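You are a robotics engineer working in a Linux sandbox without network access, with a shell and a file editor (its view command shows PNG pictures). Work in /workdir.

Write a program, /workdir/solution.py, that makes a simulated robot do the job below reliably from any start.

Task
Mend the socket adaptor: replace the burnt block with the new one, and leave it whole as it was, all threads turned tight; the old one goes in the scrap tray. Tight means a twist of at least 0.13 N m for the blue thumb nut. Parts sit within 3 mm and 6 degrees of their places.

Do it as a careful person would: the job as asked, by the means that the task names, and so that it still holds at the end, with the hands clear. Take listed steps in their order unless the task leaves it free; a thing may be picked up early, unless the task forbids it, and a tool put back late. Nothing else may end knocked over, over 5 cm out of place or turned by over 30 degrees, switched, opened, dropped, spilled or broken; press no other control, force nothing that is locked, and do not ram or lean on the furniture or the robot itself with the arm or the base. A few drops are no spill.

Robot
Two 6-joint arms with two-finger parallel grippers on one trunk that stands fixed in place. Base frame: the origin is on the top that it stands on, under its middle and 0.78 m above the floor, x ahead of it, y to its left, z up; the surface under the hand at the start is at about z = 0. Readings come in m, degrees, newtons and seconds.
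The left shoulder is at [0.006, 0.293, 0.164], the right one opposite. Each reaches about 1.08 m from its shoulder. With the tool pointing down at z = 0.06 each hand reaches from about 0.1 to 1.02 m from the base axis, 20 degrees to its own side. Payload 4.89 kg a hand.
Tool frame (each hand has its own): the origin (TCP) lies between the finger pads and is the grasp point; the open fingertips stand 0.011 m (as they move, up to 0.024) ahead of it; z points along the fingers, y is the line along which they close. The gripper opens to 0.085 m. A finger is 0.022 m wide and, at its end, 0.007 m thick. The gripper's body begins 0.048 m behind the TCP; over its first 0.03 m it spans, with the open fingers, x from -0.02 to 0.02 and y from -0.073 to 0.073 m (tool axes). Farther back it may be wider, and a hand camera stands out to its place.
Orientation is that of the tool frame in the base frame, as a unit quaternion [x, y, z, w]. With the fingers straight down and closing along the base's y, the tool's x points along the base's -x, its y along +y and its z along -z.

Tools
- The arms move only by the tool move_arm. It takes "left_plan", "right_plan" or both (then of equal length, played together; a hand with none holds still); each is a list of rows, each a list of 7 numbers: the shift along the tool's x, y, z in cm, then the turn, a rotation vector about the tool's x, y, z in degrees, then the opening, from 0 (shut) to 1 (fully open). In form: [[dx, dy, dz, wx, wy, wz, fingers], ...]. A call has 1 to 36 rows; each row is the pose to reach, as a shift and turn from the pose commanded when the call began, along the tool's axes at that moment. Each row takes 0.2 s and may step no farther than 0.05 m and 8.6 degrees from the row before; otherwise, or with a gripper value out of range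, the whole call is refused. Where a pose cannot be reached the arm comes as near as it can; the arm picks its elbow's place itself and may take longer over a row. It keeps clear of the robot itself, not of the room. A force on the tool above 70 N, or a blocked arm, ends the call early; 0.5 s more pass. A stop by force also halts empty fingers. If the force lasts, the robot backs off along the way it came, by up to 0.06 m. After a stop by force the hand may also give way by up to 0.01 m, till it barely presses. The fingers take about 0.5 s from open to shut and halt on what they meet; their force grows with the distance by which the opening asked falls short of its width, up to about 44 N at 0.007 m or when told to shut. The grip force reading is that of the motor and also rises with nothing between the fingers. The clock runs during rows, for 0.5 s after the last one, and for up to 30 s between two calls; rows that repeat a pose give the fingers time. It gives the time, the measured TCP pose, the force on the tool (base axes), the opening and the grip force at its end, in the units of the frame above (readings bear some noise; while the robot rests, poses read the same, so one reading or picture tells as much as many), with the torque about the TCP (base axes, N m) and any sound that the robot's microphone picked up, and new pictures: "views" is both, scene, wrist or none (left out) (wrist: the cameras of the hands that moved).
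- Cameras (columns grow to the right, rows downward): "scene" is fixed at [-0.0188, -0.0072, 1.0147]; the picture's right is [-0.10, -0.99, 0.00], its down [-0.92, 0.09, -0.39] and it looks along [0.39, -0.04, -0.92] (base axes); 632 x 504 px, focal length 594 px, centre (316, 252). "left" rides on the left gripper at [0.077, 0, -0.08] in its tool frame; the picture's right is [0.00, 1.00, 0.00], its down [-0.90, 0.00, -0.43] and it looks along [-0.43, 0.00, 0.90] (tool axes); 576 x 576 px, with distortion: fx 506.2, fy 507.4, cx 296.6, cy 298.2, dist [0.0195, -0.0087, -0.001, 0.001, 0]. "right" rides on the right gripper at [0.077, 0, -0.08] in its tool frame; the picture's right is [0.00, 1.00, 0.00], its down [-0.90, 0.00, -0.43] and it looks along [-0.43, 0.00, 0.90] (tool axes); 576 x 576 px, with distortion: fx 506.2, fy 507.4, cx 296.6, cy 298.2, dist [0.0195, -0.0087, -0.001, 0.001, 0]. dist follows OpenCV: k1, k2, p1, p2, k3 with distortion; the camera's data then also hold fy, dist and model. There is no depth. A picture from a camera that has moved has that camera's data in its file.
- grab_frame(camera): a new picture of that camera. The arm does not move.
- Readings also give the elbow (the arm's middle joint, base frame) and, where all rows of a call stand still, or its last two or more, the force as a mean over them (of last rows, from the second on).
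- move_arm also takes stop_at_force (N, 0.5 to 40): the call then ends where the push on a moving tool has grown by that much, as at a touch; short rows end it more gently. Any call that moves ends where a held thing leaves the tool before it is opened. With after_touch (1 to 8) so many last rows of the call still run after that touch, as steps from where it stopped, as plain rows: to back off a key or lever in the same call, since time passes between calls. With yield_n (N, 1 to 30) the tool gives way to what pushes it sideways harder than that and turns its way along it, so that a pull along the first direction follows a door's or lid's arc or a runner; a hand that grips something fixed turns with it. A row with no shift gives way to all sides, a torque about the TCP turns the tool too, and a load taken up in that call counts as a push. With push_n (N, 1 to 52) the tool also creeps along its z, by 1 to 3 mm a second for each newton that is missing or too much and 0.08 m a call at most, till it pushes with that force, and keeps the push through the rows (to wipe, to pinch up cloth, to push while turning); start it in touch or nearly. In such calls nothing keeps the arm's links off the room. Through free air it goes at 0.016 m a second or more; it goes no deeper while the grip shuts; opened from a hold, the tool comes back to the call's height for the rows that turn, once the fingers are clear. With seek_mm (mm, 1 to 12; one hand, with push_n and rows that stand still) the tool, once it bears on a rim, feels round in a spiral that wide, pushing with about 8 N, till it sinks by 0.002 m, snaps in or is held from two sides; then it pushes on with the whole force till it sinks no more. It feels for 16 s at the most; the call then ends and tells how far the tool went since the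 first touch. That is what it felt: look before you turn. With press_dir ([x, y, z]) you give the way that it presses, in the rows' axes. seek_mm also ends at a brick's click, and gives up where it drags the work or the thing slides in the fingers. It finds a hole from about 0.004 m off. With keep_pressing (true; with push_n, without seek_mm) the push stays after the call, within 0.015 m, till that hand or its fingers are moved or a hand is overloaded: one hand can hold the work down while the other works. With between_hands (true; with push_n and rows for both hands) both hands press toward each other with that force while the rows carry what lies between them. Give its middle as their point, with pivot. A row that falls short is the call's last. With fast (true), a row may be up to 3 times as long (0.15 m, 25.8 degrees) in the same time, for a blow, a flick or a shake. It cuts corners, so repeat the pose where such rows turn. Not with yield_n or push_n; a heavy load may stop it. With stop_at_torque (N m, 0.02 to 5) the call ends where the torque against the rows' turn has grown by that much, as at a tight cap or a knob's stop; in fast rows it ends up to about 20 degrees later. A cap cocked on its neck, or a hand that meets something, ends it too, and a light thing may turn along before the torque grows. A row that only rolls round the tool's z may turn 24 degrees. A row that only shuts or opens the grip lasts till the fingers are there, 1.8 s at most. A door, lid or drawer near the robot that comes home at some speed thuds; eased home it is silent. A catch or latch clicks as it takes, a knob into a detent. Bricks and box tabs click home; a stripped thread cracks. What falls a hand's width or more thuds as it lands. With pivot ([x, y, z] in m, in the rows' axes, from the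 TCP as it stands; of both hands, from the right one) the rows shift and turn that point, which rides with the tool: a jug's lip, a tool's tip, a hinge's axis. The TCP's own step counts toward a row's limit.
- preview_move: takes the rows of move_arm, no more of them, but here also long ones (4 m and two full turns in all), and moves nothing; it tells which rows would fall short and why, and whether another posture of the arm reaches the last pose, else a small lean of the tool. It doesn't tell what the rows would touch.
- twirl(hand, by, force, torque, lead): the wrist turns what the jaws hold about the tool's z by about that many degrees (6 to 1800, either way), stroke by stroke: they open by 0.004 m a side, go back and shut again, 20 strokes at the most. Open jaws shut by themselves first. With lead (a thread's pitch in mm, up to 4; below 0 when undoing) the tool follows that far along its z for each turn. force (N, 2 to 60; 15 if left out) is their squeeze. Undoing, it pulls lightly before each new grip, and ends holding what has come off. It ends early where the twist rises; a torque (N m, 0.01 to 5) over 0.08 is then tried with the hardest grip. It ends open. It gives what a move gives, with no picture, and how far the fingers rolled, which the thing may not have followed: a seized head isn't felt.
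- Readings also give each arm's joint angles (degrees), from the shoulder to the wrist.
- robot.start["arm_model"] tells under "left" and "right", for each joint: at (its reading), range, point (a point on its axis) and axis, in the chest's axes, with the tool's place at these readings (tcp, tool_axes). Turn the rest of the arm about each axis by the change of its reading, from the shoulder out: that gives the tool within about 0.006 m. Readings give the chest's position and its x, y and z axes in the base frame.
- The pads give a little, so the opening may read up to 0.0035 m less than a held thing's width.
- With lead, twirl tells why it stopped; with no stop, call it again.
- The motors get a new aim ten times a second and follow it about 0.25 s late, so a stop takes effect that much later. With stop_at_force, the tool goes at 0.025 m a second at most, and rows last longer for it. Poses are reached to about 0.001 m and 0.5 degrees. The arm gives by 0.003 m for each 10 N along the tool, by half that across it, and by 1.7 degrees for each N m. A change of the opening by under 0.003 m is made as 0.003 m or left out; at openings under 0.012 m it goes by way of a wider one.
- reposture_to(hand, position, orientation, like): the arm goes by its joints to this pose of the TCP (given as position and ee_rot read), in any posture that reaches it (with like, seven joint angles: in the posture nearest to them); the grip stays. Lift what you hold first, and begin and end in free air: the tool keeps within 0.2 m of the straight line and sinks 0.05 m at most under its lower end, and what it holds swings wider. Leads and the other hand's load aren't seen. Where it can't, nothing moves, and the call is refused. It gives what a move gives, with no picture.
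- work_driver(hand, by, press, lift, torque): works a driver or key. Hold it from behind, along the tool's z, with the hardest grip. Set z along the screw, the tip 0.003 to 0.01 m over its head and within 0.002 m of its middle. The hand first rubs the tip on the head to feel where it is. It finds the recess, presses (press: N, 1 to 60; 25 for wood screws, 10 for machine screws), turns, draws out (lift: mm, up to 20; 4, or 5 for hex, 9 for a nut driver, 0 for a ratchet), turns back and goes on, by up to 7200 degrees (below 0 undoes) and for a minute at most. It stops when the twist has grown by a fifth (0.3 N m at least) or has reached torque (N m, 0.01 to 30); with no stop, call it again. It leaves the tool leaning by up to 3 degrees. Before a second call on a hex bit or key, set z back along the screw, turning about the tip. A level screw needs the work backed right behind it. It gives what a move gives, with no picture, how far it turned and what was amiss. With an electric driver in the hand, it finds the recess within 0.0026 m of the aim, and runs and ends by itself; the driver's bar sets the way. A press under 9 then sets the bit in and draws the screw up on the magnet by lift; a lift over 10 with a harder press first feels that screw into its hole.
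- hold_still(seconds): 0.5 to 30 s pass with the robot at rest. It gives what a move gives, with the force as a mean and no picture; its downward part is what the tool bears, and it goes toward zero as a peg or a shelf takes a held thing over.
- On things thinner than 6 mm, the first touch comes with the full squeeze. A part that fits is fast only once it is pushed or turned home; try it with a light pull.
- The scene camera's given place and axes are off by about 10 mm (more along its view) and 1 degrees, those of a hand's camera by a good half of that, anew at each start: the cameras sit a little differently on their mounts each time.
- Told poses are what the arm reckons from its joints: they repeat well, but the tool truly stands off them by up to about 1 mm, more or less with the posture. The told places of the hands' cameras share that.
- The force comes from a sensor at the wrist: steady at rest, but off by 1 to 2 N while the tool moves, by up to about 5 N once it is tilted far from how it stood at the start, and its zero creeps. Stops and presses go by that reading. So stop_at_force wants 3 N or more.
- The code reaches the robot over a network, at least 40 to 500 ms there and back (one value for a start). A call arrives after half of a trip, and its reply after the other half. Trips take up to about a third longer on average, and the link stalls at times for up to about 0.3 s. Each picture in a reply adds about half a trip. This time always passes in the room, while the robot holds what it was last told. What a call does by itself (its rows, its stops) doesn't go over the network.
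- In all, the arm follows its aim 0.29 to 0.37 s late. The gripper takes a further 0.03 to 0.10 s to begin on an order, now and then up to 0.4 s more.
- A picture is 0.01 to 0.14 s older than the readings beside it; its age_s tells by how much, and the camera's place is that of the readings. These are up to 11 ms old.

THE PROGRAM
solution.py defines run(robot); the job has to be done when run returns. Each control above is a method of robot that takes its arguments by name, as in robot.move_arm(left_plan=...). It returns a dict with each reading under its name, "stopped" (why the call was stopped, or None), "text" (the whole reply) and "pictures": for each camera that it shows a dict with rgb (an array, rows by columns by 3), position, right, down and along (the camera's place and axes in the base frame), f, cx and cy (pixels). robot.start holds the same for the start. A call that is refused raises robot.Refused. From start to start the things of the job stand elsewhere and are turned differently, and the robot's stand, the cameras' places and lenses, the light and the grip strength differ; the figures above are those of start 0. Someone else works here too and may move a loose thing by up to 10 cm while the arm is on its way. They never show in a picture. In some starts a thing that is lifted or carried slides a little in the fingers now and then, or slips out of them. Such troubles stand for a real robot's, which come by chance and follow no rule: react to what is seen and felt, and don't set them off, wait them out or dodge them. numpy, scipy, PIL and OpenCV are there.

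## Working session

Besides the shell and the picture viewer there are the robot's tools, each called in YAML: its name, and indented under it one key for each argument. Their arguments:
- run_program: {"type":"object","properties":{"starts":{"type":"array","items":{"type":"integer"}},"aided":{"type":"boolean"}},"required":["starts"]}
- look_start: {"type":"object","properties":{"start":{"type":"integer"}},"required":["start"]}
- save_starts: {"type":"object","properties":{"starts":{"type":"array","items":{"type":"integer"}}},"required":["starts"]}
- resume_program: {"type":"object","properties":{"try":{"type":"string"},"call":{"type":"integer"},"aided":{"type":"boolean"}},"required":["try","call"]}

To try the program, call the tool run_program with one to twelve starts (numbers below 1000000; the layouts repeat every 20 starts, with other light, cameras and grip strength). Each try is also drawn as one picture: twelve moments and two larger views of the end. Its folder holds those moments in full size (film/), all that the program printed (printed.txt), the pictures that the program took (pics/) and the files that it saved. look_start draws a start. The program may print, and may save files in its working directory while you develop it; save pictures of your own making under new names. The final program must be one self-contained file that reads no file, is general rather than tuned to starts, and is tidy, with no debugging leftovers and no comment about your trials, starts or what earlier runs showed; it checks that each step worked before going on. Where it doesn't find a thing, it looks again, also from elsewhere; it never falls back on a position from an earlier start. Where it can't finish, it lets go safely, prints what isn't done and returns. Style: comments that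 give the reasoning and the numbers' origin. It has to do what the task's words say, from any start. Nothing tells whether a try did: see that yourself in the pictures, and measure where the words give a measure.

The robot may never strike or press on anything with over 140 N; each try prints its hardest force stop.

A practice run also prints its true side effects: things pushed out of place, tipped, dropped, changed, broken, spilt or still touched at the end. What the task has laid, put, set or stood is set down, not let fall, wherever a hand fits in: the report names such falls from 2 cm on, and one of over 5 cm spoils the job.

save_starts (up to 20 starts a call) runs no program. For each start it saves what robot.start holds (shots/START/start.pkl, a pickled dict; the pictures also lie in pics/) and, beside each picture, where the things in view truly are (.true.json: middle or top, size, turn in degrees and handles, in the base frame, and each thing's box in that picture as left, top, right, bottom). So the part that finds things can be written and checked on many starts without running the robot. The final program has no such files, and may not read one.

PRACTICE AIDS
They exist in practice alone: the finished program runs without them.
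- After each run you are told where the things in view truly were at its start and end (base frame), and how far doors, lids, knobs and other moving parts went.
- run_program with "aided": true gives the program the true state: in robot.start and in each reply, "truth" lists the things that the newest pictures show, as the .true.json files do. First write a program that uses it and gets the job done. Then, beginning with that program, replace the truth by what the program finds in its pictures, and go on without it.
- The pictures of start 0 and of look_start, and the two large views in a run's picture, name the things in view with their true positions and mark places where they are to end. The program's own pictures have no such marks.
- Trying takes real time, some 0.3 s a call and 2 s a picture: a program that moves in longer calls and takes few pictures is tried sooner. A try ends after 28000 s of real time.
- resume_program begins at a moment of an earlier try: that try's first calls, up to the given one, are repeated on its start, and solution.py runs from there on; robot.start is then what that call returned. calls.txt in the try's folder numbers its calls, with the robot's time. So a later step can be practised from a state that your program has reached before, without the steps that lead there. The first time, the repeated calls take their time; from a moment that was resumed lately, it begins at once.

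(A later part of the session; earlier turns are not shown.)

```bash
cd /workdir && sed -n 1,440p src/f_job.py
```

```text
# ---------------------------------------------------------------------------------------------
# The bench: where things are, and where there is room
# ---------------------------------------------------------------------------------------------

# How far a pose may be off in a fit (m, rad): level at a known height, level, and lying anyhow.
LEVEL = (0.003, 0.003, 0, 0, 0, 0.05)
UPRIGHT = (0.003, 0.003, 0.005, 0, 0, 0.05)
LOOSE = (0.003, 0.003, 0.005, 0.05, 0.08, 0.05)
TILT_NOISE = 3.5    # degrees; one picture tells a small part's lean no better
GAP = 6 * MM        # between an open finger and the part
PINCH = 4.5 * MM    # the rounded fingertips slide off a part that they overlap by less
TRIES = 8

Grip = namedtuple('Grip', 'tool opening room usable')
Quarter = namedtuple('Quarter', 'start end span after')     # the tool's two poses, and the part's new one


class Part:
    """A loose thing: where it was last seen, and the shape that it showed."""

    def __init__(self, kind, pose=None):
        self.kind, self.shape, self.pose = kind, kind, pose
        self.may_have_fallen = False
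        self.misses = []        # the tool's poses at which it was not got

    def shapes(self):
        """All that it may show now."""
        others = [self.kind] + FALLEN.get(self.kind, []) if self.may_have_fallen else []
        return [self.shape] + [shape for shape in others if shape is not self.shape]


class Bench:
    def __init__(self, base, shoulder):
        self.base, self.board = base, None      # the base's rim and the board's top
        self.shoulder = shoulder                # of the idle arm
        self.cover, self.plate, self.burnt = (Part(shape, self.seat(shape)) for shape in (COVER, PLATE, BURNT))
        self.nuts = [Part(NUT, self.seat(NUT, end)) for end in (-1, 1)]
        self.new, self.tray = Part(NEW), Part(TRAY)
        self.parts = [self.cover, self.plate, self.burnt, self.new, self.tray] + self.nuts

    def seat(self, shape, end=0):
        """Where a part belongs on the base; a nut at one end (-1 or 1) of it."""
        return self.base @ flat(end * STUD, 0, TOP[shape])

    def floor(self):
        return self.base.t[2] + BOARD_TOP

    def back(self):
        """The x of the board's far edge. Behind it stands the leaflet, with drawings of the parts."""
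        return self.board.at(corners(BOARD.box))[:, 0].max() if self.board else self.base.t[0] + 0.2

    def on_stud(self, nut):
        x, y, z = self.base.inverse().at(nut.pose.t)
        return np.hypot(abs(x) - STUD, y) < 4 * MM and -3 * MM < z - TOP[NUT] < NUT.height

    def socket_of(self, part):
        """For a nut that stands in a socket of the cover: its pose in the middle there, x toward the other one."""
        for end in (0, 180):
            middle = self.cover.pose @ flat(0, 0, 0, end) @ flat(-SOCKET, 0, NUT.height - WELL)
            x, y, z = part.pose.t - middle.t
            if part.shape.round and np.hypot(x, y) < 12 * MM and abs(z) < 4 * MM:
                return middle
        return None

    def in_tray(self, part):
        x, y, z = self.tray.pose.inverse().at(part.pose.t)
        return abs(x) < TRAY.length / 2 - 10 * MM and abs(y) < TRAY.width / 2 - 10 * MM and z < 4 * MM

    # ----- what a picture shows ------------------------------------------------------------------

    def mistaken(self, view, part, shape, pose):
        """Whether a match is something else: the leaflet's drawing, the part's twin, or the open base."""
        twins = [other.pose for other in self.parts
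                 if other is not part and other.pose and other.kind.length == part.kind.length]
        span = 0.6 * part.kind.width * view.focal[0] / np.linalg.norm(pose.t - view.camera.t)
        return pose.t[0] > self.back() + 0.03 or any(
            np.linalg.norm(view.project(twin.t) - view.project(pose.t)) < span
            for twin in twins + [self.base] * (shape is COVER_BACK))

    def sight(self, view, part, shapes, planes, radius, sweep, by_colour):
        """Whether the part shows one of these shapes in one of these planes; its pose is then renewed."""
        # The rounded rims of nut and tray tell no depth, so they stay in the plane.
        spread = LEVEL if part.kind in (NUT, TRAY) else LOOSE
        matches = []
        for shape in shapes:
            tops = [plane.shifted((shape.height - part.shape.height) * UP) for plane in planes]
            # A plain outline also fits a face with more on it, so the most edges seen beyond chance win.
            matches += [((match.score - 0.5) * len(match.pixels), shape, match.pose)
                        for match in find(view, shape, tops, radius, spread, sweep, by_colour)
                        if not self.mistaken(view, part, shape, match.pose)]
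        if not matches:
            return False
        _, part.shape, pose = max(matches, key=lambda match: match[0])
        if spread is LOOSE and pose.tilt < TILT_NOISE:
            pose = fit([view], part.shape, flat(*pose.t, pose.yaw), UPRIGHT, reaches=(3, 2, 2)).pose
        # Both ends look alike. The nearer reading is kept, so that a part goes back as it was.
        before = part.pose or self.base
        part.pose = pose if pose.R[:, 0] @ before.R[:, 0] >= 0 else pose @ flat(0, 0, 0, 180)
        return True

    def near(self, view, part, radius=12 * MM, same_size=False):
        """Whether the picture shows the part about where it was."""
        shapes = [shape for shape in part.shapes() if not same_size or shape.height == part.shape.height]
        # Close to the hand a pale part may be shaded and a nut's top mirrors grey.
        by_colour = part.kind.colour not in (is_pale, is_blue)
        return self.sight(view, part, shapes, [part.pose], radius, 90 if part.may_have_fallen else 10, by_colour)

    def anywhere(self, view, part):
        """Whether the picture shows the part at all, on the bench or on top of the adaptor."""
        camera, height = view.camera, part.shape.height
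        ahead = camera.R[:, 2] * (camera.t[2] - self.floor() - height) / -camera.R[2, 2]
        # The picture spans 60 degrees and is slanted, so its middle lies beyond the optical axis.
        middle = flat(*(camera.t + ahead * [1.1, 1.1, 1]))
        if self.sight(view, part, part.shapes(), [middle], 0.72 * np.linalg.norm(ahead), 90, True):
            return True
        planes = [self.base.shifted((z + height) * UP) for z in np.arange(-10, 50, 11) * MM]
        return part is not self.tray and self.sight(view, part, part.shapes(), planes, 0.09, 90, True)

    def take_stock(self, view, but=None):
        """Renew from a wide picture what lies beside the adaptor."""
        if self.board is None:
            top = self.base.shifted(BOARD_TOP * UP)
            for match in find(view, BOARD, [top, top @ flat(0, 0, 0, 90)], 0.12, LEVEL, sweep=3, by_colour=False)[:1]:
                self.board = match.pose
        for part in self.parts:
            if part.pose is None:
                self.anywhere(view, part)
            elif part is not but and part.pose.t[2] < self.base.t[2] and not self.near(view, part):
                self.anywhere(view, part)

    def stud(self, view, end):
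        """The tip of a stud. It stands up to 0.9 mm off the middle of its hole in the cover."""
        for match in find(view, COVER, [self.cover.pose], 4 * MM, LEVEL, sweep=2)[:1]:
            self.cover.pose = match.pose
        both = self.cover.pose.at([[x, 0, STUD_TOP - TOP[COVER]] for x in (STUD, -STUD)])
        hole = min(both, key=lambda point: np.linalg.norm(point - self.seat(NUT, end).t))
        facing = np.degrees(np.arctan2(*(view.camera.t - hole)[1::-1]))
        best = max((fit([view], STUD_TIP, flat(*(hole + offset), facing), (MM, MM, 0, 0, 0, 0), reaches=(2, 2))
                    for offset in ring(0.7 * MM, 6)), key=lambda match: match.score)
        return best.pose.t if best.score > 0.6 and np.linalg.norm(best.pose.t - hole) < 1.5 * MM else hole

    # ----- room ----------------------------------------------------------------------------------

    def obstacles(self, but, margin=0.0):
        """Everything that the hand could meet; loose parts are taken larger by margin."""
        boxes = [Obstacle(self.base.shifted(CRADLE_TOP * UP), *CRADLE)]
        boxes += walls(self.base, BASE.length, BASE.width, 3 * MM)
        boxes += [Obstacle(self.base @ flat(end * STUD, 0, STUD_TOP), 9 * MM, 9 * MM) for end in (1, -1)]
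        for part in self.parts:
            if part is not but:
                size = part.shape.length + 2 * margin, part.shape.width + 2 * margin
                boxes += walls(part.pose, *size, 5 * MM + margin) if part is self.tray else [Obstacle(part.pose, *size)]
        # The leaflet leans away at about 55 degrees, with tall things beside it.
        boxes += [Obstacle(flat(self.back() + behind + 0.5, 0, top), 1.0, 3.0)
                  for behind, top in ((0.025, 0.04), (0.055, 0.08), (0.085, 0.12), (0.11, 0.28))]
        return boxes

    def inside_edge(self, points):
        """How far sets of points stay within the board."""
        return (BOARD.box[1, :2] - abs(self.board.inverse().at(points)[..., :2])).min((-2, -1))

    @staticmethod
    def ways_to_grip(part):
        """The tool's poses for taking a part across its width, each with its distance from the middle."""
        shape = part.shape
        if shape.round:
            ways = [(0.0, yaw) for yaw in range(0, 360, 15)]
        else:
            ways = [(share * shape.length, yaw) for share in (0, 0.15, -0.15, 0.3, -0.3) for yaw in (0, 180)]
        return [(part.pose @ down([shift, 0, tip(shape.width) - shape.depth], yaw), abs(shift)) for shift, yaw in ways]

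    def plan_grip(self, part, arm):
        """The plainest grip not yet tried that leaves the hand room, or else gets at least the part's top."""
        shape, obstacles, grips = part.shape, self.obstacles(part), []
        for tool, shift in self.ways_to_grip(part):
            misses = sum(np.linalg.norm(tool.t - miss.t) < 5 * MM and abs(wrap(tool.yaw - miss.yaw)) < 40
                         for miss in part.misses)
            for gap in (GAP, GAP / 2) if arm.can_turn_to(tool) else ():
                opening = shape.width + 2 * gap
                room, at_top = (clearance((tool @ flat(0, 0, -back)).at(hand_points(opening)), obstacles)
                                for back in (0, shape.depth - PINCH))
                # Room counts up to 8 mm; each millimetre of it is worth 20 mm of grip off the middle.
                merit = min(room, 8 * MM) - shift / 20 - (GAP - gap) / 2 - 1e-6 * abs(arm.roll_to(tool))
                grips.append((at_top > 0, -misses, room > 0, merit, Grip(tool, opening, room, at_top > 0)))
        for *_, grip in sorted(grips, key=lambda entry: entry[:-1], reverse=True):
            if arm.can_reach(grip.tool):
                return grip
        raise Trouble('the %s is out of reach' % shape.name)

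    def plan_drag(self, part, arm):
        """Where the shut fingertips can press on a hemmed-in part, and a short clear way into the open."""
        shape, obstacles = part.shape, self.obstacles(part)
        tools = [part.pose @ down([share * shape.length, 0, tip(0)], yaw)
                 for share in (0, 0.35, -0.35) for yaw in range(0, 360, 90)]
        tool = max(filter(arm.can_reach, tools), default=tools[0],
                   key=lambda way: min(clearance(way.at(hand_points(0)), obstacles), 4 * MM))
        underside = part.pose.at(shape.underside)
        moving = np.vstack([underside, tool.at(hand_points(0))])
        shifts = np.vstack([ring(distance * MM, 24)[1:] for distance in (20, 40, 70, 110)])[:, None]
        on_the_way = np.min([clearance(moving + shifts * k / 6, obstacles) for k in range(1, 7)], axis=0)
        at_the_end = np.max([clearance(way.at(hand_points(shape.width + 2 * GAP)) + shifts, obstacles)
                             for way, _ in self.ways_to_grip(part)], axis=0)
        merit = (np.minimum(at_the_end, 8 * MM) + 10 * np.minimum(on_the_way, 0.5 * MM)
                 + np.minimum(self.inside_edge(underside + shifts), 0) - np.linalg.norm(shifts[:, 0], axis=1) / 30)
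        return tool, shifts[np.argmax(merit), 0]

    def plan_turn(self, part, pose, arm, spare=0.0):
        """How a fallen part at this pose can be given a quarter turn, or None if it cannot there.

        The fingers take it by an upper edge, and it turns about the line that they close on.
        """
        shape, floor, obstacles = part.shape, self.floor(), self.obstacles(part)
        if pose.tilt > 2 * TILT_NOISE or abs(pose.t[2] - shape.height - floor) > 3 * MM:
            return None
        span, across, yaws = shape.length, shape.width, range(0, 180, 30) if shape.round else [pose.yaw]
        if span > FULL:
            span, across, yaws = across, span, [pose.yaw + 90]
        hand = hand_points(min(FULL, span + 2 * GAP), flanks=True)
        # The camera allows 35 degrees of lean to its side, so the other 55 go to the far side.
        for yaw, (lean, roll) in product(yaws, ((55, 90), (35, -90))):
            # Neither corner of a fingertip, 11 mm from its middle, may reach the board before or after.
            tips = [0, across / 2 - min(across, 26 * MM) + 11 * MM * np.cos(np.radians(lean)),
                    shape.height / 2 - min(shape.height - 1.5 * MM, 26 * MM) + 11 * MM * np.sin(np.radians(lean))]
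            hold = Pose(turn(-lean, [1, 0, 0]), tips) @ down(tip(span) * UP, roll)
            start = flat(*pose.t[:2], floor + shape.height / 2, yaw) @ hold
            end = Pose(turn(yaw) @ turn(90, [1, 0, 0]), np.r_[pose.t[:2], floor + across / 2]) @ hold
            after = flat(*pose.t[:2], floor + across, yaw if shape.turned.length == span else yaw - 90)
            # The wrist's joints are 0.06 m thick round their middles.
            joints = np.vstack([arm.wrist_joints(start), arm.wrist_joints(end)])
            if min(clearance(joints, obstacles), joints[:, 2].min() - floor) < 0.075 + spare:
                continue
            underside = after.at(shape.turned.underside)
            room = clearance(np.vstack([underside, start.at(hand), end.at(hand)]), obstacles)
            if (min(room, self.inside_edge(underside)) > MM + spare
                    and arm.can_reach(down(start.t + 0.1 * UP, start.yaw), start, end)):
                return Quarter(start, end, span, after)
        return None

    def free_place(self, part, grasp, arm):
        """A near place on the board for the held part, with room all round, and room to turn a fallen one."""
        shape, obstacles = part.shape, self.obstacles(part, margin=20 * MM)
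        x, y = np.meshgrid(*(np.arange(low, high, 0.01) for low, high in BOARD.box.T[:2]))
        places = self.board.at(np.column_stack([x.ravel(), y.ravel(), np.full(x.size, shape.height)]))
        # The hand comes no nearer than 0.18 m to the idle shoulder; 0.1 m more in case the part is moved.
        carry, apart = (np.linalg.norm((places - point)[:, :2], axis=1) for point in (arm.aim.t, self.shoulder))
        cost, ways = carry / 30 + np.maximum(0.28 - apart, 0) / 6, []
        for yaw in self.base.yaw + np.arange(0, 360, 45 if shape.turned else 90):
            lying = flat(0, 0, 0, yaw)
            tool, underside = lying @ grasp.inverse(), lying.at(shape.underside)
            points = np.vstack([underside, tool.at(hand_points(shape.width + 2 * GAP))])
            room = np.minimum(clearance(places[:, None] + points, obstacles),
                              2 * self.inside_edge(places[:, None] + underside))
            # Room counts up to 25 mm; beyond that, the shortest carry and the least roll win.
            merit = np.minimum(room, 25 * MM) - cost - 2e-5 * abs(arm.roll_to(tool.shifted(self.base.t)))
            ways += [(merit[k], lying.shifted(places[k])) for k in np.flatnonzero(room > -10 * MM)]
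        for _, place in sorted(ways, key=lambda way: -way[0]):
            if ((not shape.turned or self.plan_turn(part, place, arm, spare=5 * MM))
                    and arm.can_reach(place @ grasp.inverse())):
                return place
        raise Trouble('there is no free place for the %s' % shape.name)


# ---------------------------------------------------------------------------------------------
# The job
# ---------------------------------------------------------------------------------------------

SHOULDER = 0.14                 # how far inward of its arm's foot a shoulder lies
STROKE = 2 * Arm.WRIST - 6      # degrees that a nut is turned in one grip
NUT_OPENING = NUT.width + 10 * MM
# The task asks for 0.13 N m. The twist read just after a step sinks by two fifths as the pads
# creep, so this much leaves 0.13 even at rest, and it is well under the 0.4 at which they slip.
TIGHT = 0.23


class Job:
    def __init__(self, robot):
        self.robot = robot
        self.arm, self.left = Arm(robot, 'right'), Arm(robot, 'left')
        self.mount = np.zeros(6)
        self.bench = None
        self.held = self.grasp = None       # the part in the fingers and its pose in the tool frame

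    # ----- looking -------------------------------------------------------------------------------

    def look(self):
        """A picture from the hand. A held part lies in front of the fingers, so then they hide nothing."""
        picture = self.robot.grab_frame(camera='right')['pictures']['right']
        hidden = [] if self.held else [self.arm.pose.at(corners(box)) for box in fingers(self.arm.width)]
        return View(picture, self.mount, hidden)

    def overviews(self, middle, yaws=(0, 90, 180, -90)):
        """Pictures of about 0.4 m round a point, from one side after the other."""
        for yaw in yaws:
            # 0.36 m up the hand is over everything on the bench.
            goal = down(np.r_[middle[:2], 0.36] + turn(yaw) @ [-0.10, 0, 0], yaw)
            if self.arm.can_reach(goal):
                self.travel(goal, FULL)
                yield self.look()

    def spot_adaptor(self, view, middle, radius):
        """The closed adaptor in a wide picture. The blue nuts tell it from the leaflet's drawing."""
        plane = flat(middle[0], middle[1], BOARD.height - BOARD_TOP + TOP[COVER])   # the table is near z = 0
        for start in candidates(view, SHUT, plane, radius, 90.0, 2 * MM, count=12):
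            found = fit([view], SHUT, start, (0.01, 0.01, 0.01, 0.02, 0.02, 0.1))
            nuts = [coloured(view, NUT, found.pose @ flat(end * STUD, 0, 10 * MM)) for end in (1, -1)]
            if found.score > SHUT.least and min(nuts) > 0.4:
                return found.pose
        return None

    def find_adaptor(self):
        """Its rough pose, and a wide picture of the bench round it."""
        places = [(0.35, 0.0), (0.35, 0.3), (0.35, -0.3)]       # a sweep over the bench within reach
        guess = self.spot_adaptor(View(self.robot.start['pictures']['scene']), (0.4, 0.0), 0.45)
        if guess is not None:
            places.insert(0, guess.t[:2] + [0, -0.03])
        for yaws in ((0,), (90, -90)):
            for place in places:
                for view in self.overviews(place, yaws):
                    pose = self.spot_adaptor(view, place, 0.25)
                    if pose is not None:
                        return flat(*pose.t, pose.yaw % 180), view
        raise Trouble('the adaptor was not found')

    def survey(self):
        """Find the adaptor, measure the camera's mount on it, and find the other things."""
        arm = self.arm
        rough, wide = self.find_adaptor()
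        views, matches = [], []
        for yaw, height in ((-180, 0.12), (-90, 0.085), (0, 0.12), (90, 0.085)):
            goal = down(rough.t + height * UP, rough.yaw + yaw)
            if arm.can_reach(goal):
                self.travel(goal, FULL)
                view = self.look()
                for match in find(view, SHUT, [rough], 0.025, (0.01, 0.01, 0.01, 0.03, 0.03, 0.1), sweep=8)[:1]:
                    views.append(view)
                    matches.append(match)
        if len(views) < 3:
            raise Trouble('the adaptor was not seen clearly from close by')
        self.mount, cover, _ = calibrate(views, matches, np.mean([match.pose.t[2] for match in matches]))

        # A near and a far view tell the camera's tilt from its shift, and fix its roll.
        touch = down(cover.t + tip(0) * UP, arm.aim.yaw)
        arm.go(touch.shifted(28 * MM * UP), 0.0)
        wide.camera = wide.told.nudged(self.mount)
        for view in (wide, self.look()):
            match = fit([view], SHUT, cover, LOOSE, reaches=(6, 4, 3, 2, 2))
            if match.score > SHUT.least:
                views.append(view)
                matches.append(match)

        # Pictures cannot tell the cover's height from the camera's own, so the fingertips feel it.
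        # A stop that leaves no push behind was the sensor's noise.
        arm.rest()
        zero = arm.force[2]
        for _ in range(TRIES):
            if not arm.feel(touch.shifted(-20 * MM * UP), force=3.0):
                raise Trouble('the cover was not felt where it was seen')
            arm.go(arm.aim.shifted(-1 * MM * UP))
            arm.rest()
            if arm.force[2] > zero + 1.0:
                break
        height = arm.pose.t[2] - tip(0)
        arm.go(arm.aim.shifted(20 * MM * UP))
        self.mount, cover, misfit = calibrate(views, matches, height)
        if misfit > 1.0:
            raise Trouble('the pictures of the adaptor do not agree')

        bench = self.bench = Bench(cover.shifted(-TOP[COVER] * UP), self.left.foot - [0, SHOULDER, 0])
        wide.camera = wide.told.nudged(self.mount)
        for view in chain([wide], self.overviews(bench.base.t), self.overviews(bench.base.t + [0, -0.15, 0])):
            bench.take_stock(view)
            if bench.board and bench.new.pose and bench.tray.pose:
                return
        raise Trouble('the board, the new block or the scrap tray was not found')

    def search(self, part):
        """Look for a part from high up, from all sides, round its last place and over the board."""
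        part.may_have_fallen = True
        for view in chain(self.overviews(part.pose.t), self.overviews(self.bench.board.t)):
            if self.bench.anywhere(view, part):
                return
        raise Trouble('the %s was not found' % part.shape.name)

    def take_stock(self):
        """After an unlooked-for touch: something else may have been moved into the way."""
        self.bench.take_stock(next(self.overviews(self.bench.board.t)), but=self.held)

    def locate(self, part):
        """Look at a part from above, searching if it has gone."""
        bench = self.bench
        for _ in range(TRIES):
            grip = bench.plan_grip(part, self.arm)
            self.travel(down(self.above(grip.tool.t), grip.tool.yaw), grip.opening)
            view = self.look()
            if bench.near(view, part):
                if part.kind is not NUT or self.range_nut(part, view):
                    return
            elif not bench.anywhere(view, part):
                self.search(part)
        raise Trouble('the %s could not be made out from close by' % part.shape.name)

    def range_nut(self, nut, first):
        """A nut's height takes a second picture, a quarter turn from the first."""
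        bench, shape, rays = self.bench, nut.shape, [(first.camera.t, nut.pose.t)]
        self.arm.roll(np.copysign(90, self.arm.wrist), free=True)
        second = self.look()
        if not bench.near(second, nut, radius=20 * MM) or nut.shape.height != shape.height:
            return False
        x, y, z = triangulate(rays + [(second.camera.t, nut.pose.t)])
        # That is good to about a millimetre; the cover, its sockets and the board are known better.
        cover = bench.seat(COVER).t[2]
        for known in np.array([cover, cover - WELL, bench.floor()]) + shape.height:
            z = known if -3 * MM < z - known < 1.5 * MM else z
        nut.pose = flat(x, y, z, nut.pose.yaw)
        return True

    def side_view(self, side=-1):
        """A picture across the adaptor that shows it from end to end."""
        base = self.bench.base
        self.travel(down(base.at([0, side * 0.02, 0.12]), base.yaw + side * 90), FULL)
        return self.look()

    def measure_base(self):
        """Look at the open base, which has a millimetre of play in its stand. Gives the picture."""
        for side in (-1, 1):
            view = self.side_view(side)
            for match in find(view, BASE, [self.bench.base], 6 * MM, LEVEL, sweep=3)[:1]:
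                self.bench.base = match.pose
                return view
        raise Trouble('the base was not seen clearly')

    # ----- taking and setting down ---------------------------------------------------------------

    def above(self, point):
        """The point over this one at which hand and load clear every part, and a nut on a stud, by 12 mm."""
        hanging = tip(0)
        if self.held:
            hanging = max(hanging, self.grasp.at(corners(self.held.shape.box))[:, 2].max())
```

```bash
cd /workdir && sed -n 441,870p src/f_job.py
```

```text
        tops = [part.pose.t[2] for part in self.bench.parts if part.pose and part is not self.held]
        return np.r_[point[:2], max(point[2], max(self.bench.seat(NUT).t[2] + THREAD, *tops) + 12 * MM + hanging)]

    def rise(self, height=0.0):
        """Straight up, out of reach of the adaptor and at least to this height. A leaning hand comes upright."""
        arm = self.arm
        height = max(height, self.above(arm.aim.t)[2]) if self.bench else height
        if arm.aim.t[2] < height - MM:
            arm.go(Pose(arm.aim.R, np.r_[arm.aim.t[:2], height]), step=25 * MM)
        if arm.aim.tilt > 20:
            arm.go(down(arm.aim.t, arm.aim.yaw))

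    def travel(self, goal, opening=None):
        """Up and across to a pose in free air. The fingers stay shut on what they hold."""
        self.rise(goal.t[2])
        self.arm.go(goal, None if self.held else opening)

    def hover(self, tool, opening=None):
        self.travel(Pose(tool.R, self.above(tool.t)), opening)

    def pick(self, part):
        """Take a part, wherever and however it lies, and lift it clear, upright and well in the fingers."""
        for _ in range(2 * TRIES):
            self.locate(part)
            sunk = self.bench.socket_of(part)
            if sunk or part.shape.turned:
                self.arm.unwind()
            quarter = part.shape.turned and self.bench.plan_turn(part, part.pose, self.arm)
            if quarter:
                self.turn_over(part, quarter)
            elif self.take_from_socket(part) if sunk else self.take(part):
                if part.shape is part.kind and tip(part.shape.width) - self.grasp.t[2] > 0.7 * part.shape.depth:
                    return
                self.park(part)
        raise Trouble('the %s could not be taken' % part.shape.name)

    def take(self, part):
        """One try at a part that has just been seen. Tells whether it is lifted."""
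        arm, bench = self.arm, self.bench
        grip = bench.plan_grip(part, arm)
        if not grip.usable:
            self.drag(part, *bench.plan_drag(part, arm))
            return False
        part.misses.append(grip.tool)
        # The fingers come in along their own line, feeling their way. Short of room, they go till they touch.
        ready = grip.tool @ flat(0, 0, -25 * MM)
        self.hover(ready, grip.opening)
        if (grip.tool.tilt > 1 and arm.feel(ready)) or arm.feel(grip.tool):
            if np.linalg.norm(arm.pose.t - grip.tool.t) > (part.shape.depth - PINCH + MM if grip.room < 0 else 2.5 * MM):
                self.take_stock()
                return False
            arm.move(arm.aim @ flat(0, 0, tip(grip.opening) - tip(part.shape.width)))
        # The part may have been moved while the hand was on its way.
        aimed = part.pose
        if (not bench.near(self.look(), part, 5 * MM, same_size=True)
                or np.linalg.norm((part.pose.t - aimed.t)[:2]) > 2.5 * MM):
            return False
        if not (self.undo(part) if part.shape is NUT and bench.on_stud(part) else self.shut_on(part.shape.width)):
            return False
        # The fingers have squared and centred it.
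        seen = arm.pose.inverse() @ part.pose
        self.hold(part, down([seen.t[0], 0, seen.t[2]], 0 if part.shape.round else 180 * round(seen.yaw / 180)))
        self.rise()
        return True

    def shut_on(self, width):
        """Shut the fingers; they have a part if they stop at its width (the pads give 3.5 mm)."""
        opening = self.arm.opening
        self.arm.grip(0.0)
        if -4 * MM < self.arm.width - width < 2 * MM:
            return True
        self.arm.grip(opening)
        return False

    def hold(self, part, grasp):
        self.arm.held_width, self.held, self.grasp = self.arm.width, part, grasp
        part.may_have_fallen, part.misses = False, []

    def lean_in(self, tool, opening, width):
        """Come down with the hand leaning, and shut. Tells whether the fingers have something of this width."""
        self.hover(down(tool.t, tool.yaw), opening)
        self.hover(tool)
        self.arm.feel(tool, force=3.0)
        return self.arm.pose.t[2] < tool.t[2] + 2.5 * MM and self.shut_on(width)

    def take_from_socket(self, nut):
        """A nut stands only 2 mm out of a socket. Once it is in the middle, the fingers' corners fit in beside it."""
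        arm, bench = self.arm, self.bench
        bench.near(self.look(), bench.cover, 4 * MM)
        middle = bench.socket_of(nut)
        if middle is None:
            return False
        shift = (middle.t - nut.pose.t) * [1, 1, 0]
        if np.linalg.norm(shift) > 2.7 * MM:
            self.drag(nut, down(nut.pose.t + tip(0) * UP, arm.aim.yaw), 1.2 * shift)    # the pads lag behind
            return False
        # Leaning by 35 degrees, the lower corners come 6 mm under the rim, 1.5 mm from the middle.
        tips = middle @ Pose(turn(35, [0, 1, 0]), np.array([-7.5, 0, -1.7]) * MM)
        tools = (tips @ down(tip(NUT.width) * UP, yaw) for yaw in (0, 180))
        tool = next((way for way in tools if arm.can_reach(down(way.t + 0.03 * UP, way.yaw), way)), None)
        if tool is None or not self.lean_in(tool, NUT.width + 3 * MM, NUT.width):
            return False
        # With the hand upright again it hangs aslant, as low as a level nut held by its top 2.5 mm.
        self.hold(nut, down((tip(NUT.width) - 2.5 * MM) * UP, 0))
        self.rise()
        return True

    def turn_over(self, part, quarter):
        """Give a fallen part a quarter turn. Which face that brings up is seen afterwards."""
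        arm, (start, end, span, after) = self.arm, quarter
        if self.lean_in(start, min(FULL, span + 2 * GAP), span):
            self.hold(part, start.inverse() @ part.pose)
            swing = np.hypot(*self.grasp.at(corners(part.shape.box)).T[::2]).max()
            for tool in (start, end):
                arm.go(Pose(tool.R, np.r_[tool.t[:2], self.bench.floor() + swing + 15 * MM]), step=20 * MM)
            arm.feel(end.shifted(-5 * MM * UP), force=3.0)
            self.let_go()
            part.shape, part.pose, part.may_have_fallen = part.shape.turned, after, True
        self.rise()

    def drag(self, part, tool, shift):
        """Draw a part along with the shut fingertips: they grip its top better than its underside grips."""
        self.hover(tool, 0.0)
        self.arm.feel(tool.shifted(-4 * MM * UP))
        self.arm.move(self.arm.aim, rest=4, push_n=6.0)
        self.arm.move(self.arm.aim.shifted(shift), step=3 * MM, push_n=6.0)
        part.pose = part.pose.shifted(shift)
        self.rise()

    def check_grasp(self, view):
        """Measure how the part lies in the fingers now. Tells whether it is level enough to be fitted."""
        shape, tool = self.held.shape, self.arm.pose
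        expected = tool @ self.grasp
        if shape.round:
            matches = find(view, shape, [expected], 8 * MM, (0.003, 0.001, 0, 0, 0.1, 0), by_colour=False)
            if not matches:
                return False
            # The picture gives a line of sight. A nut slides downward, so it is taken to have kept its x.
            eye, seen = tool.inverse().at([view.camera.t, matches[0].pose.t])
            self.grasp = down(eye + (seen - eye) * (self.grasp.t[0] - eye[0]) / (seen[0] - eye[0]), 0)
            return matches[0].pose.tilt < 2 * TILT_NOISE
        planes = [expected.shifted(-slid * UP) for slid in (0, 5 * MM)]
        self.held.pose = expected
        if not self.bench.sight(view, self.held, [shape], planes, 12 * MM, 4, False):
            return False
        self.grasp = tool.inverse() @ self.held.pose
        return self.held.pose.tilt < TILT_NOISE

    def let_go(self):
        arm, part = self.arm, self.held
        part.pose = flat(*arm.pose.at(self.grasp.t), (arm.pose @ self.grasp).yaw)
        span = [part.shape.length, part.shape.width, part.shape.height][np.argmax(abs(self.grasp.R[1]))]
        arm.grip(min(FULL, span + 2 * GAP))
        self.held = None

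    def set_down(self, pose):
        """Lower the held part until it stands at pose and let go, unless something is in the way."""
        arm = self.arm
        self.hover(pose @ self.grasp.inverse())
        known = self.check_grasp(self.look())
        tool = Pose(arm.aim.R, pose.t - arm.aim.R @ self.grasp.t)
        # 15 mm further down covers the step from the board to the table. A slide on the way makes
        # a part touch a few millimetres early; the lowest thing that could be in the way is 8 mm high.
        arm.feel(tool.shifted(-15 * MM * UP), force=3.0)
        if arm.pose.t[2] > tool.t[2] + 2 * MM:
            known = self.check_grasp(self.look())
        if known and arm.pose.at(self.grasp.t)[2] > pose.t[2] + 5 * MM:
            return False
        self.let_go()
        self.rise()
        return True

    def park(self, part):
        """Set the held part aside on the board."""
        for _ in range(TRIES):
            if part.shape.turned:
                self.arm.unwind()
            if self.set_down(self.bench.free_place(part, self.grasp, self.arm)):
                part.pose = flat(*part.pose.t[:2], self.bench.floor() + part.shape.height, part.pose.yaw)
                return True
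            self.take_stock()
        raise Trouble('the %s could not be set down' % part.shape.name)

    def carry(self, part, put):
        """Take a part and put it somewhere; start afresh if it slips or does not go there."""
        for _ in range(TRIES):
            try:
                if self.held is not part:
                    self.pick(part)
                if put(part):
                    return
            except Slipped:
                print('The %s slipped out of the fingers.' % part.shape.name)
                below = self.arm.pose @ self.grasp
                part.shape, self.held = part.kind, None
                part.pose = flat(*below.t[:2], self.bench.floor() + part.shape.height, below.yaw)
            part.may_have_fallen = True
        raise Trouble('the %s could not be put in its place' % part.shape.name)

    def reachable(self, pose):
        """The pose for the held part, or the same end for end if the wrist cannot turn to it."""
        return pose if self.arm.can_turn_to(pose @ self.grasp.inverse()) else pose @ flat(0, 0, 0, 180)

    # ----- block, plate and cover ----------------------------------------------------------------

    def scrap(self, part):
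        """Set the held part down in the middle of the tray, which is looked at again on the way."""
        bench, tray = self.bench, self.bench.tray
        inside = flat(0, 0, TRAY_FLOOR - TRAY.height + part.shape.height)
        # From 155 mm up and 40 mm to one side, the block in the fingers hides little of the tray.
        self.hover(self.reachable(tray.pose @ inside) @ self.grasp.inverse() @ flat(-0.04, 0, -0.155))
        view = self.look()
        if not (bench.near(view, tray) or bench.anywhere(view, tray)):
            self.search(tray)
        if not self.set_down(self.reachable(tray.pose @ inside)):
            return False
        self.travel(self.arm.aim, FULL)
        view = self.look()
        return bench.near(view, tray) and bench.near(view, part) and bench.in_tray(part)

    def put_on(self, part):
        """Lower the held block, plate or cover over its pegs. Tells whether it is seated."""
        arm, seat = self.arm, self.reachable(self.bench.seat(part.shape))
        # The pegs' tips forgive a little over a millimetre, so a ring that wide is tried after a miss.
        for offset in ring(1.2 * MM, 4):
            self.hover(seat @ self.grasp.inverse())
            if not self.check_grasp(self.look()):
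                break
            tool = (seat @ self.grasp.inverse()).shifted(offset)
            arm.go(Pose(tool.R, self.above(tool.t) - 8 * MM * UP))
            arm.feel(tool.shifted(-4 * MM * UP), force=5.0)
            # On top of its pegs a part stands at least 7 mm too high.
            if arm.pose.t[2] < tool.t[2] + 4.5 * MM:
                self.let_go()
                return self.is_seated(part)
        self.park(part)
        self.measure_base()
        return False

    def is_seated(self, part):
        """Look from the side whether a part lies level and fully down in its place."""
        bench = self.bench
        view = self.side_view() if part is bench.cover else self.measure_base()
        part.pose = bench.seat(part.shape)
        if not bench.near(view, part):
            return False
        # The task allows 3 mm and 6 degrees; the holes' play alone makes up 1 mm.
        off = bench.seat(part.shape).inverse() @ part.pose
        if np.hypot(*off.t[:2]) > 2.7 * MM or abs(off.t[2]) > 2.5 * MM or off.tilt > 0.1 or abs(off.yaw) > 4:
            return False
        part.pose = part.pose.shifted(-off.t[2] * UP)
        return True

    # ----- the nuts ------------------------------------------------------------------------------

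    def wind(self, nut, wrist):
        """Open a little, come level with the nut and roll to this angle of the wrist, for a new stroke."""
        arm = self.arm
        arm.grip(NUT_OPENING)
        roll = arm.wrist - wrist
        arm.move(down(nut.pose.t + (tip(NUT.width) - NUT.depth) * UP, arm.aim.yaw + roll), roll=roll, free=True)

    def undo(self, nut):
        """Turn a nut off its thread. Tells whether it is free, and in the fingers."""
        arm, free = self.arm, self.bench.seat(NUT).t[2] + THREAD
        for _ in range(2 * int(THREAD / PITCH * 360 / STROKE)):
            lead = PITCH * STROKE / 360
            last = nut.pose.t[2] + lead > free - 0.3 * MM
            self.wind(nut, STROKE / 2)
            if last:
                arm.rest()
            zero = arm.force[2]
            if not self.shut_on(NUT.width):
                return False
            rise = np.clip(free + 0.5 * MM - nut.pose.t[2], 0, lead)
            arm.roll(STROKE, rise)
            nut.pose = nut.pose.shifted(rise * UP)
            if last:
                # A nut that still holds would lift the adaptor, which weighs 2 N.
                arm.move(arm.aim.shifted(3 * MM * UP))
                arm.rest()
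                if arm.force[2] > zero - 1.0:
                    nut.pose = nut.pose.shifted(3 * MM * UP)
                    return True
                arm.move(arm.aim.shifted(-3 * MM * UP))
        raise Trouble('a nut does not come off')

    def start_nut(self, nut, end):
        """Set the held nut on a stud and turn it until it has sunk to the thread."""
        arm, bench = self.arm, self.bench
        level = bench.seat(NUT).t[2] + THREAD
        for offset in ring(1.2 * MM, 4):
            place = bench.seat(NUT, end).t
            yaw = arm.aim.yaw + arm.wrist_at(down(place, 0), 0) + 120   # leaves the wrist room to turn
            # 8 mm higher than need be, the nut does not hide the stud's tip.
            self.travel(down(self.above(place) + 8 * MM * UP, yaw))
            view = self.look()
            if not self.check_grasp(view):
                break
            tool = flat(*(bench.stud(view, end) + offset)[:2], level, yaw) @ self.grasp.inverse()
            arm.go(tool.shifted(14 * MM * UP))
            arm.feel(tool.shifted(-1 * MM * UP))
            # The nut's bore finds the stud's chamfer as it turns under a light push.
            arm.roll(-140, push_n=3.0)
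            self.check_grasp(self.look())
            # On the stud's tip a nut stands 5 mm too high.
            if arm.pose.at(self.grasp.t)[2] < level + 2.5 * MM:
                self.let_go()
                nut.pose = flat(*nut.pose.t[:2], level)
                return True
            arm.roll(170)       # back, so that no thread can be holding when the hand rises
        self.park(nut)
        return False

    def run_down(self, nut):
        """Turn a started nut down and tighten it. Tells whether it came tight on the cover."""
        arm, lowest = self.arm, self.bench.seat(NUT).t[2]
        if not self.bench.near(self.look(), nut, 4 * MM):
            return False
        for _ in range(2 * int(THREAD / PITCH * 360 / STROKE)):
            self.wind(nut, -STROKE / 2)
            if not self.shut_on(NUT.width):
                return False
            before, left = arm.wrist, nut.pose.t[2] - lowest
            sink = min(PITCH * STROKE / 360, left)
            # A stop comes 0.3 s late and the twist grows by 0.009 N m a degree, so the last turns are slow.
            stopped = arm.roll(-STROKE, -sink, rate=23.0 if left - sink > 1.2 * MM else 6.0, stop_at_torque=0.1)
            nut.pose = nut.pose.shifted(-sink * (arm.wrist - before) / STROKE * UP)
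            if stopped and self.tighten(nut):
                arm.grip(NUT_OPENING)
                # A nut that binds with turns still to go is cocked on its thread.
                return nut.pose.t[2] < lowest + 1.5 * MM
        arm.grip(NUT_OPENING)
        return False

    def tighten(self, nut):
        """Turn in small steps, reading the twist after each. Tells whether the nut came tight."""
        arm = self.arm
        self.wind(nut, min(arm.wrist, 40.0))
        arm.rest()
        zero, twists, turned = arm.moment[2], [0.0], 0.0
        arm.grip(0.0)
        while twists[-1] < TIGHT and turned < (110 if twists[-1] > 0.08 else 60):
            step = 7.0 if twists[-1] < 0.13 else 3.0
            arm.move(down(arm.aim.t, arm.aim.yaw - step), rest=2)
            twists.append(arm.moment[2] - zero)
            turned += step
        # Weak fingers may slip before TIGHT; a steady 0.18 N m is still well over what is asked.
        tight = twists[-1] >= TIGHT or np.median(twists[-5:]) > 0.18
        if tight:
            print('A nut was tightened with %.2f N m.' % max(twists))
        return tight

    # ----- the whole -----------------------------------------------------------------------------

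    def clear_left_arm(self):
        """The left hand starts over the work. It waits above the right wrist, ahead of its shoulder.

        Swung further out, the arm would bring its shoulder forward into the right hand's way.
        """
        left = self.left
        left.go(Pose(left.aim.R, np.r_[left.aim.t[:2], 0.45]))
        left.go(Pose(left.aim.R, np.r_[left.foot[:2] + [0.36, -0.11], 0.62]))

    def inspect(self):
        """A last look: the adaptor is whole, and the burnt block is still in the tray."""
        bench = self.bench
        view = self.side_view()
        if not all(bench.near(view, part, 4 * MM) for part in [bench.cover] + bench.nuts):
            view = self.side_view(1)
            if not all(bench.near(view, part, 4 * MM) for part in [bench.cover] + bench.nuts):
                raise Trouble('the cover and its nuts are not seen in their places')
        self.take_stock()
        if not bench.in_tray(bench.burnt):
            self.carry(bench.burnt, self.scrap)

    def steps(self):
        """The work in its order, as (what, how)."""
        bench = self.bench

        def nut_on(end):
            return lambda nut: self.start_nut(nut, end) and self.run_down(nut)

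        return [('take off the first nut', partial(self.carry, bench.nuts[0], self.park)),
                ('take off the second nut', partial(self.carry, bench.nuts[1], self.park)),
                ('take off the cover', partial(self.carry, bench.cover, self.park)),
                ('take off the guard plate', partial(self.carry, bench.plate, self.park)),
                ('put the burnt block in the tray', partial(self.carry, bench.burnt, self.scrap)),
                ('measure the open base', self.measure_base),
                ('put in the new block', partial(self.carry, bench.new, self.put_on)),
                ('put back the guard plate', partial(self.carry, bench.plate, self.put_on)),
                ('put back the cover', partial(self.carry, bench.cover, self.put_on)),
                ('put on and tighten the first nut', partial(self.carry, bench.nuts[0], nut_on(-1))),
                ('put on and tighten the second nut', partial(self.carry, bench.nuts[1], nut_on(1))),
                ('check the result', self.inspect)]

    def withdraw(self):
        """Leave nothing in the fingers, and take the hand up out of the way."""
        with suppress(Trouble, Slipped, self.robot.Refused):
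            if self.held:
                self.park(self.held)
        with suppress(Trouble, Slipped, self.robot.Refused):
            if self.held:       # with no free place, it is let go once it stands on whatever is underneath
                if self.arm.feel(Pose(self.arm.aim.R, np.r_[self.arm.aim.t[:2], self.bench.floor()]), force=3.0):
                    self.let_go()
            elif self.arm.opening == 0:
                self.arm.grip(min(FULL, self.arm.width + 2 * GAP))
        with suppress(Trouble, Slipped, self.robot.Refused):
            self.rise(0.3)


def run(robot):
    job, todo = Job(robot), [('the whole job', None)]
    try:
        job.clear_left_arm()
        job.survey()
        todo = job.steps()
        while todo:
            todo[0][1]()
            todo.pop(0)
        print('The adaptor is mended and the burnt block is in the scrap tray.')
    except (Trouble, robot.Refused) as trouble:
        print('Stopped, because %s. Not done: %s.' % (trouble, '; '.join(what for what, _ in todo)))
    job.withdraw()
```

```bash
cd /workdir && cat src/z_debug.py; cat dev/exp_moved.py; cat dev/show.sh; cat dev/sub.py; ls dev dev/v runs; nproc
```

```text
# ---- development only ----
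import pickle as _pk, traceback as _tb, time as _time
class _Spy:
    def __init__(s, robot):
        s._r=robot; s.start=robot.start; s.Refused=robot.Refused; s.n=0; s.t0=_time.time(); s.truth=robot.start.get('truth'); s.last=robot.start; s.job=None; s.log=[]; s.f=open('log.txt','w')
    def say(s,*a):
        print(*a,file=s.f,flush=True)
    def __getattr__(s,name):
        fn=getattr(s._r,name)
        def call(**kw):
            r=fn(**kw)
            if name=='preview_move':
                if 'fall short' in r['text']: s.say('   ?? preview',r['text'][:150])
                return r
            s.n+=1
            if name=='grab_frame':
                s.truth=r.get('truth'); j=s.job; cam=kw['camera']; pic=dict(r['pictures'][cam]); pic['png']=cv2.imencode('.png',pic.pop('rgb'))[1]
                _pk.dump({'pic':pic,'p':j.arm.pose.t,'q':Rotation.from_matrix(j.arm.pose.R).as_quat(),'width':j.arm.width,'truth':s.truth,'mount':j.mount,'held':j.held and j.held.shape.name,
                          'base':j.bench and (j.bench.base.R,j.bench.base.t),'grasp':j.grasp and (j.grasp.R,j.grasp.t)},open('p%03d.pkl'%s.n,'wb'))
                s.say(s.n,'PIC',' '.join('%s%s y%d t%d;'%(t['name'].split()[-2][:3]+t['name'].split()[-1][:3],np.round(np.array(t['centre'])*1000).astype(int).tolist(),t['yaw'],t['tilt']) for t in (s.truth or []) if 'centre' in t and any(k in t['name'] for k in('block','adaptor','nut','plate','tray'))))
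            else:
                s.last=r; h='left' if 'left_plan' in kw else 'right'
                R=Pose(Rotation.from_quat(r[h+'_ee_rot']).as_matrix(),r[h+'_position'])
                extra=[l for l in r['text'].split('\n') if not l.startswith(('left','right','chest','clock','stopped'))]
                s.say(s.n,'%.0fs'%r['clock'],'[%.0f]'%(_time.time()-s.t0),name[:4],len(kw.get(h+'_plan',[])),{k:v for k,v in kw.items() if 'plan' not in k} or '',np.round(R.t*1000,1).tolist(),'y%.1f t%.1f'%(R.yaw,R.tilt),'w%.1f'%(r[h+'_grip_width']*1000),'F',list(r[h+'_wrist_force']),'Mz',r[h+'_moment'][2],'j7',r[h+'_joint angles'][6],('STOP '+r['stopped'][:200].replace('stopped in row','row').replace('(right hand): the ','').replace('force on the tool changed by as much as was asked','touch').split('; the')[0]) if r['stopped'] else '',extra or '')
            return r
        return call
def _nm(x): return [k for k,v in globals().items() if v is x][0]
def _fmt(x):
    if isinstance(x,Pose): return '%s y%.1f t%.1f'%(np.round(x.t*1000,1).tolist(),x.yaw,x.tilt)
    if isinstance(x,Part): return '<'+_nm(x.shape)+' '+(_fmt(x.pose) if x.pose else '')+'>'
    if isinstance(x,Quarter): return 'Quarter '+_fmt(x.start)+' '+_fmt(x.end)
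    if isinstance(x,Shape): return _nm(x)
    if isinstance(x,Grip): return 'Grip '+_fmt(x.tool)+' op%.0f room%.1f'%(x.opening*1000,x.room*1000)
    if isinstance(x,Found): return '%s s%.2f v%.2f'%(_fmt(x.pose),x.score,x.seen)
    if isinstance(x,View): return 'view'
    if isinstance(x,(list,tuple)): return '['+', '.join(_fmt(y) for y in x[:2])+']'
    if isinstance(x,(bool,np.bool_,type(None),int,float,str)): return str(x)
    if isinstance(x,np.ndarray): return str(np.round(x,4).tolist())
    return ''
_run=run
_SPY=[None]
def _trace(owner,name,args=True):
    get=(lambda: owner[name]) if isinstance(owner,dict) else (lambda: getattr(owner,name))
    fn=get()
    def w(*a,**k):
        t0=_time.process_time()
        try: r=fn(*a,**k)
        except Exception as e:
            _SPY[0].say('   !!',name,repr(e)); raise
        dt=_time.process_time()-t0
        if name=='plan_turn' and (k or len(a)>4) and not r: return r
        _SPY[0].say('   >>',name,' '.join(_fmt(x) for x in a if isinstance(x,(Part,Shape))),'->',_fmt(r),('grasp '+_fmt(a[0].grasp)) if name in('check_grasp','hold') and a[0].grasp else _fmt(a[1].pose) if name=='range_nut' else '','(%.1fs)'%dt if dt>1.5 and name in('find','free_place','plan_grip','plan_drag','anywhere') else '')
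        return r
    if isinstance(owner,dict): owner[name]=w
    else: setattr(owner,name,w)
for _n in ('find','calibrate'): _trace(globals(),_n)
for _n in ('spot_adaptor','plan_grip','free_place','hold','check_grasp','put_on','is_seated','scrap','start_nut','tighten','search','pick','undo','run_down','range_nut','drag','plan_drag','stud','take_stock','anywhere','set_down','inspect','take','take_from_socket','lean_in','turn_over','plan_turn','near','locate'):
    for _c in (Job,Bench):
        if hasattr(_c,_n): _trace(_c,_n)
_init=Job.__init__
def _init2(self,robot):
    robot.job=self; _init(self,robot)
Job.__init__=_init2
def run(robot):
    spy=_SPY[0]=_Spy(robot)
    try: _run(spy)
    except Exception: print(_tb.format_exc()[-1500:])
    print('calls',spy.n,'clock',spy.last['clock'],'wall %.0f'%(_time.time()-spy.t0),'began',_time.strftime('%H:%M:%S',_time.gmtime(spy.t0)))

# ---- staged awkward places (development only) ----
import random as _rnd
def _truth(key):
    return ' '.join('%s y%d t%d;'%(np.round(np.array(t['centre'])*1000).astype(int).tolist(),t['yaw'],t['tilt']) for t in _SPY[0].truth or [] if key in t['name'] and 'centre' in t)
class _FA(Arm):
    def __init__(s,a): s.__dict__.update(a.__dict__)
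    def can_reach(s,*g): return s.can_turn_to(g[0])
_plan_grip0=Bench.plan_grip
def _kind(b,p,arm):
    say=_SPY[0].say; _SPY[0].say=lambda *a:None
    g=b.plan_grip(p,_FA(arm)); _SPY[0].say=say
    sh=abs((p.pose.inverse()@g.tool).t[0])/p.shape.length
    return ('drag' if not g.usable else 'shallow' if g.room<0 else 'off' if sh>0.2 else 'narrow' if g.opening<p.shape.width+2*GAP-MM else 'plain')
def _stage(job,p,want):
    b,arm=job.bench,job.arm; job.locate(p); home=p.pose; obs=b.obstacles(p); target=None
    for _ in range(4000):
        sh=turn(_rnd.uniform(0,360))@[_rnd.uniform(.03,.1),0,0]; und=home.at(p.shape.underside)
        c=min(clearance(und+sh*k/6,obs) for k in range(1,7))
        if c<3*MM or b.inside_edge(und+sh)<0 or clearance(und+sh,obs)>25*MM: continue
        p.pose=home.shifted(sh); k=_kind(b,p,arm); p.pose=home
        if k in want: target=home.shifted(sh); break
    if target is None: print('no',want,'for',p.shape.name); return False
    for _ in range(3):
        sh=(target.t-p.pose.t)*[1,1,0]
        if np.linalg.norm(sh)<2.5*MM: break
        tools=[p.pose@down([s*p.shape.length,0,tip(0)],y) for s in (0,.35,-.35)[:1 if p.shape.round else 3] for y in range(0,360,90)]
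        tool=max(filter(arm.can_reach,tools),key=lambda w:min(clearance(w.at(hand_points(0))+sh,obs),clearance(w.at(hand_points(0)),obs),3*MM))
        job.drag(p,tool,sh); job.locate(p)
    print('staged',p.shape.name,k,'is',_kind(b,p,arm),_fmt(p.pose),'gap %.1f'%(1000*clearance(p.pose.at(p.shape.underside),obs)),'call',_SPY[0].n)
    p.pose=home; return True
_drag=Job.drag
def _exp(robot):
    _rnd.seed()
    job=Job(robot); job.clear_left_arm(); job.survey(); b=job.bench; steps=job.steps()
    def case(p,want,then=None):
        try:
            staged=_stage(job,p,want); n=_SPY[0].n
            if staged or then: (then or (lambda: job.carry(p,job.park)))(); print('   done in',_SPY[0].n-n,'calls')
        except (Trouble,Slipped) as e:
            print('TROUBLE',repr(e),'call',_SPY[0].n); job.withdraw()
    for k in range(6): steps[k][1]()
    for p,step in ((b.new,6),(b.plate,7),(b.cover,8),(b.nuts[0],9)):
        wants=[('drag',),('shallow',),('off','narrow')]; _rnd.shuffle(wants)
        for w in wants[:-1]: case(p,w)
        case(p,wants[-1],steps[step][1])
    job.withdraw()
_run=_exp
#!/bin/bash
# show.sh run from to [keep-regex]
f=/workdir/runs/$1/log.txt; a=$(grep -n "^$2 " $f | cut -d: -f1); b=$(grep -n "^$3 " $f | cut -d: -f1); K=${4:-NONE}
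sed -n "$a,${b}p" $f | grep -v '?? prev\|>> locate\|>> near.*True\|take_stock' | sed -E "s/ \['head pan.*//" | python3 -c "
import sys,re
for l in sys.stdin:
    if ' PIC ' in l: l=l.split(' PIC ')[0]+' PIC '+' '.join(x for x in re.findall(r'\w+\[[^;]*;',l) if re.match('$K',x))+'\n'
    sys.stdout.write(l[:175].rstrip()+'\n')"
def sub(path,pairs):
    s=open(path).read()
    for a,b in pairs:
        assert s.count(a)==1,(path,s.count(a),a[:60])
        s=s.replace(a,b)
    open(path,'w').write(s)
def between(path,a,b):
    s=open(path).read(); i=s.index(a); return s[i:s.index(b,i)]
J='/workdir/src/f_job.py'
dev:
crops.py
e1.py
e10.py
e11.py
e2.py
e3.py
e4.py
e5.py
e6.py
e7.py
e8.py
e9.py
exp1.py
exp_drop.py
exp_moved.py
exp_reach.py
exp_stage.py
exp_well.py
lib0.py
lib1.py
sheet.py
show.sh
src_v1
src_v2
src_v3
sub.py
t.png
v
z1.png

dev/v:
b1.py
b2.py
b3.py
b4.py
board.py
cal2.py
cls.py
col.py
col2.py
core0.py
env.py
evalfit.py
g1.py
g2.py
m1.py
mc.py
model.py
mount1.npy
nb.py
place.py
s1.py
side.py
spot.py
t1.py
t148.py
t2.py
zoom.py

runs:
002_start1
003_start1
004_start1
005_start1
006_start1
007_start1
008_start1
009_start1
010_start1
011_start1
012_start1
013_start22
014_start23
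014_start24
014_start25
014_start26
014_start27
014_start28
014_start29
014_start30
014_start31
014_start32
015_start33
015_start34
015_start35
015_start36
016_start33
017_start33
018_start37
018_start38
018_start39
018_start40
018_start41
018_start42
018_start43
018_start44
018_start45
018_start46
018_start48
018_start53
019_start101
019_start102
019_start103
019_start104
019_start106
019_start107
019_start109
019_start110
019_start111
019_start112
019_start114
019_start115
020_start121
020_start122
021_start123
021_start124
022_start125
022_start126
023_start127
023_start133
024_start0
025_start140
025_start141
025_start142
025_start143
025_start144
025_start148
025_start153
025_start157
026_start160
026_start161
026_start162
026_start164
026_start168
026_start173
2
```

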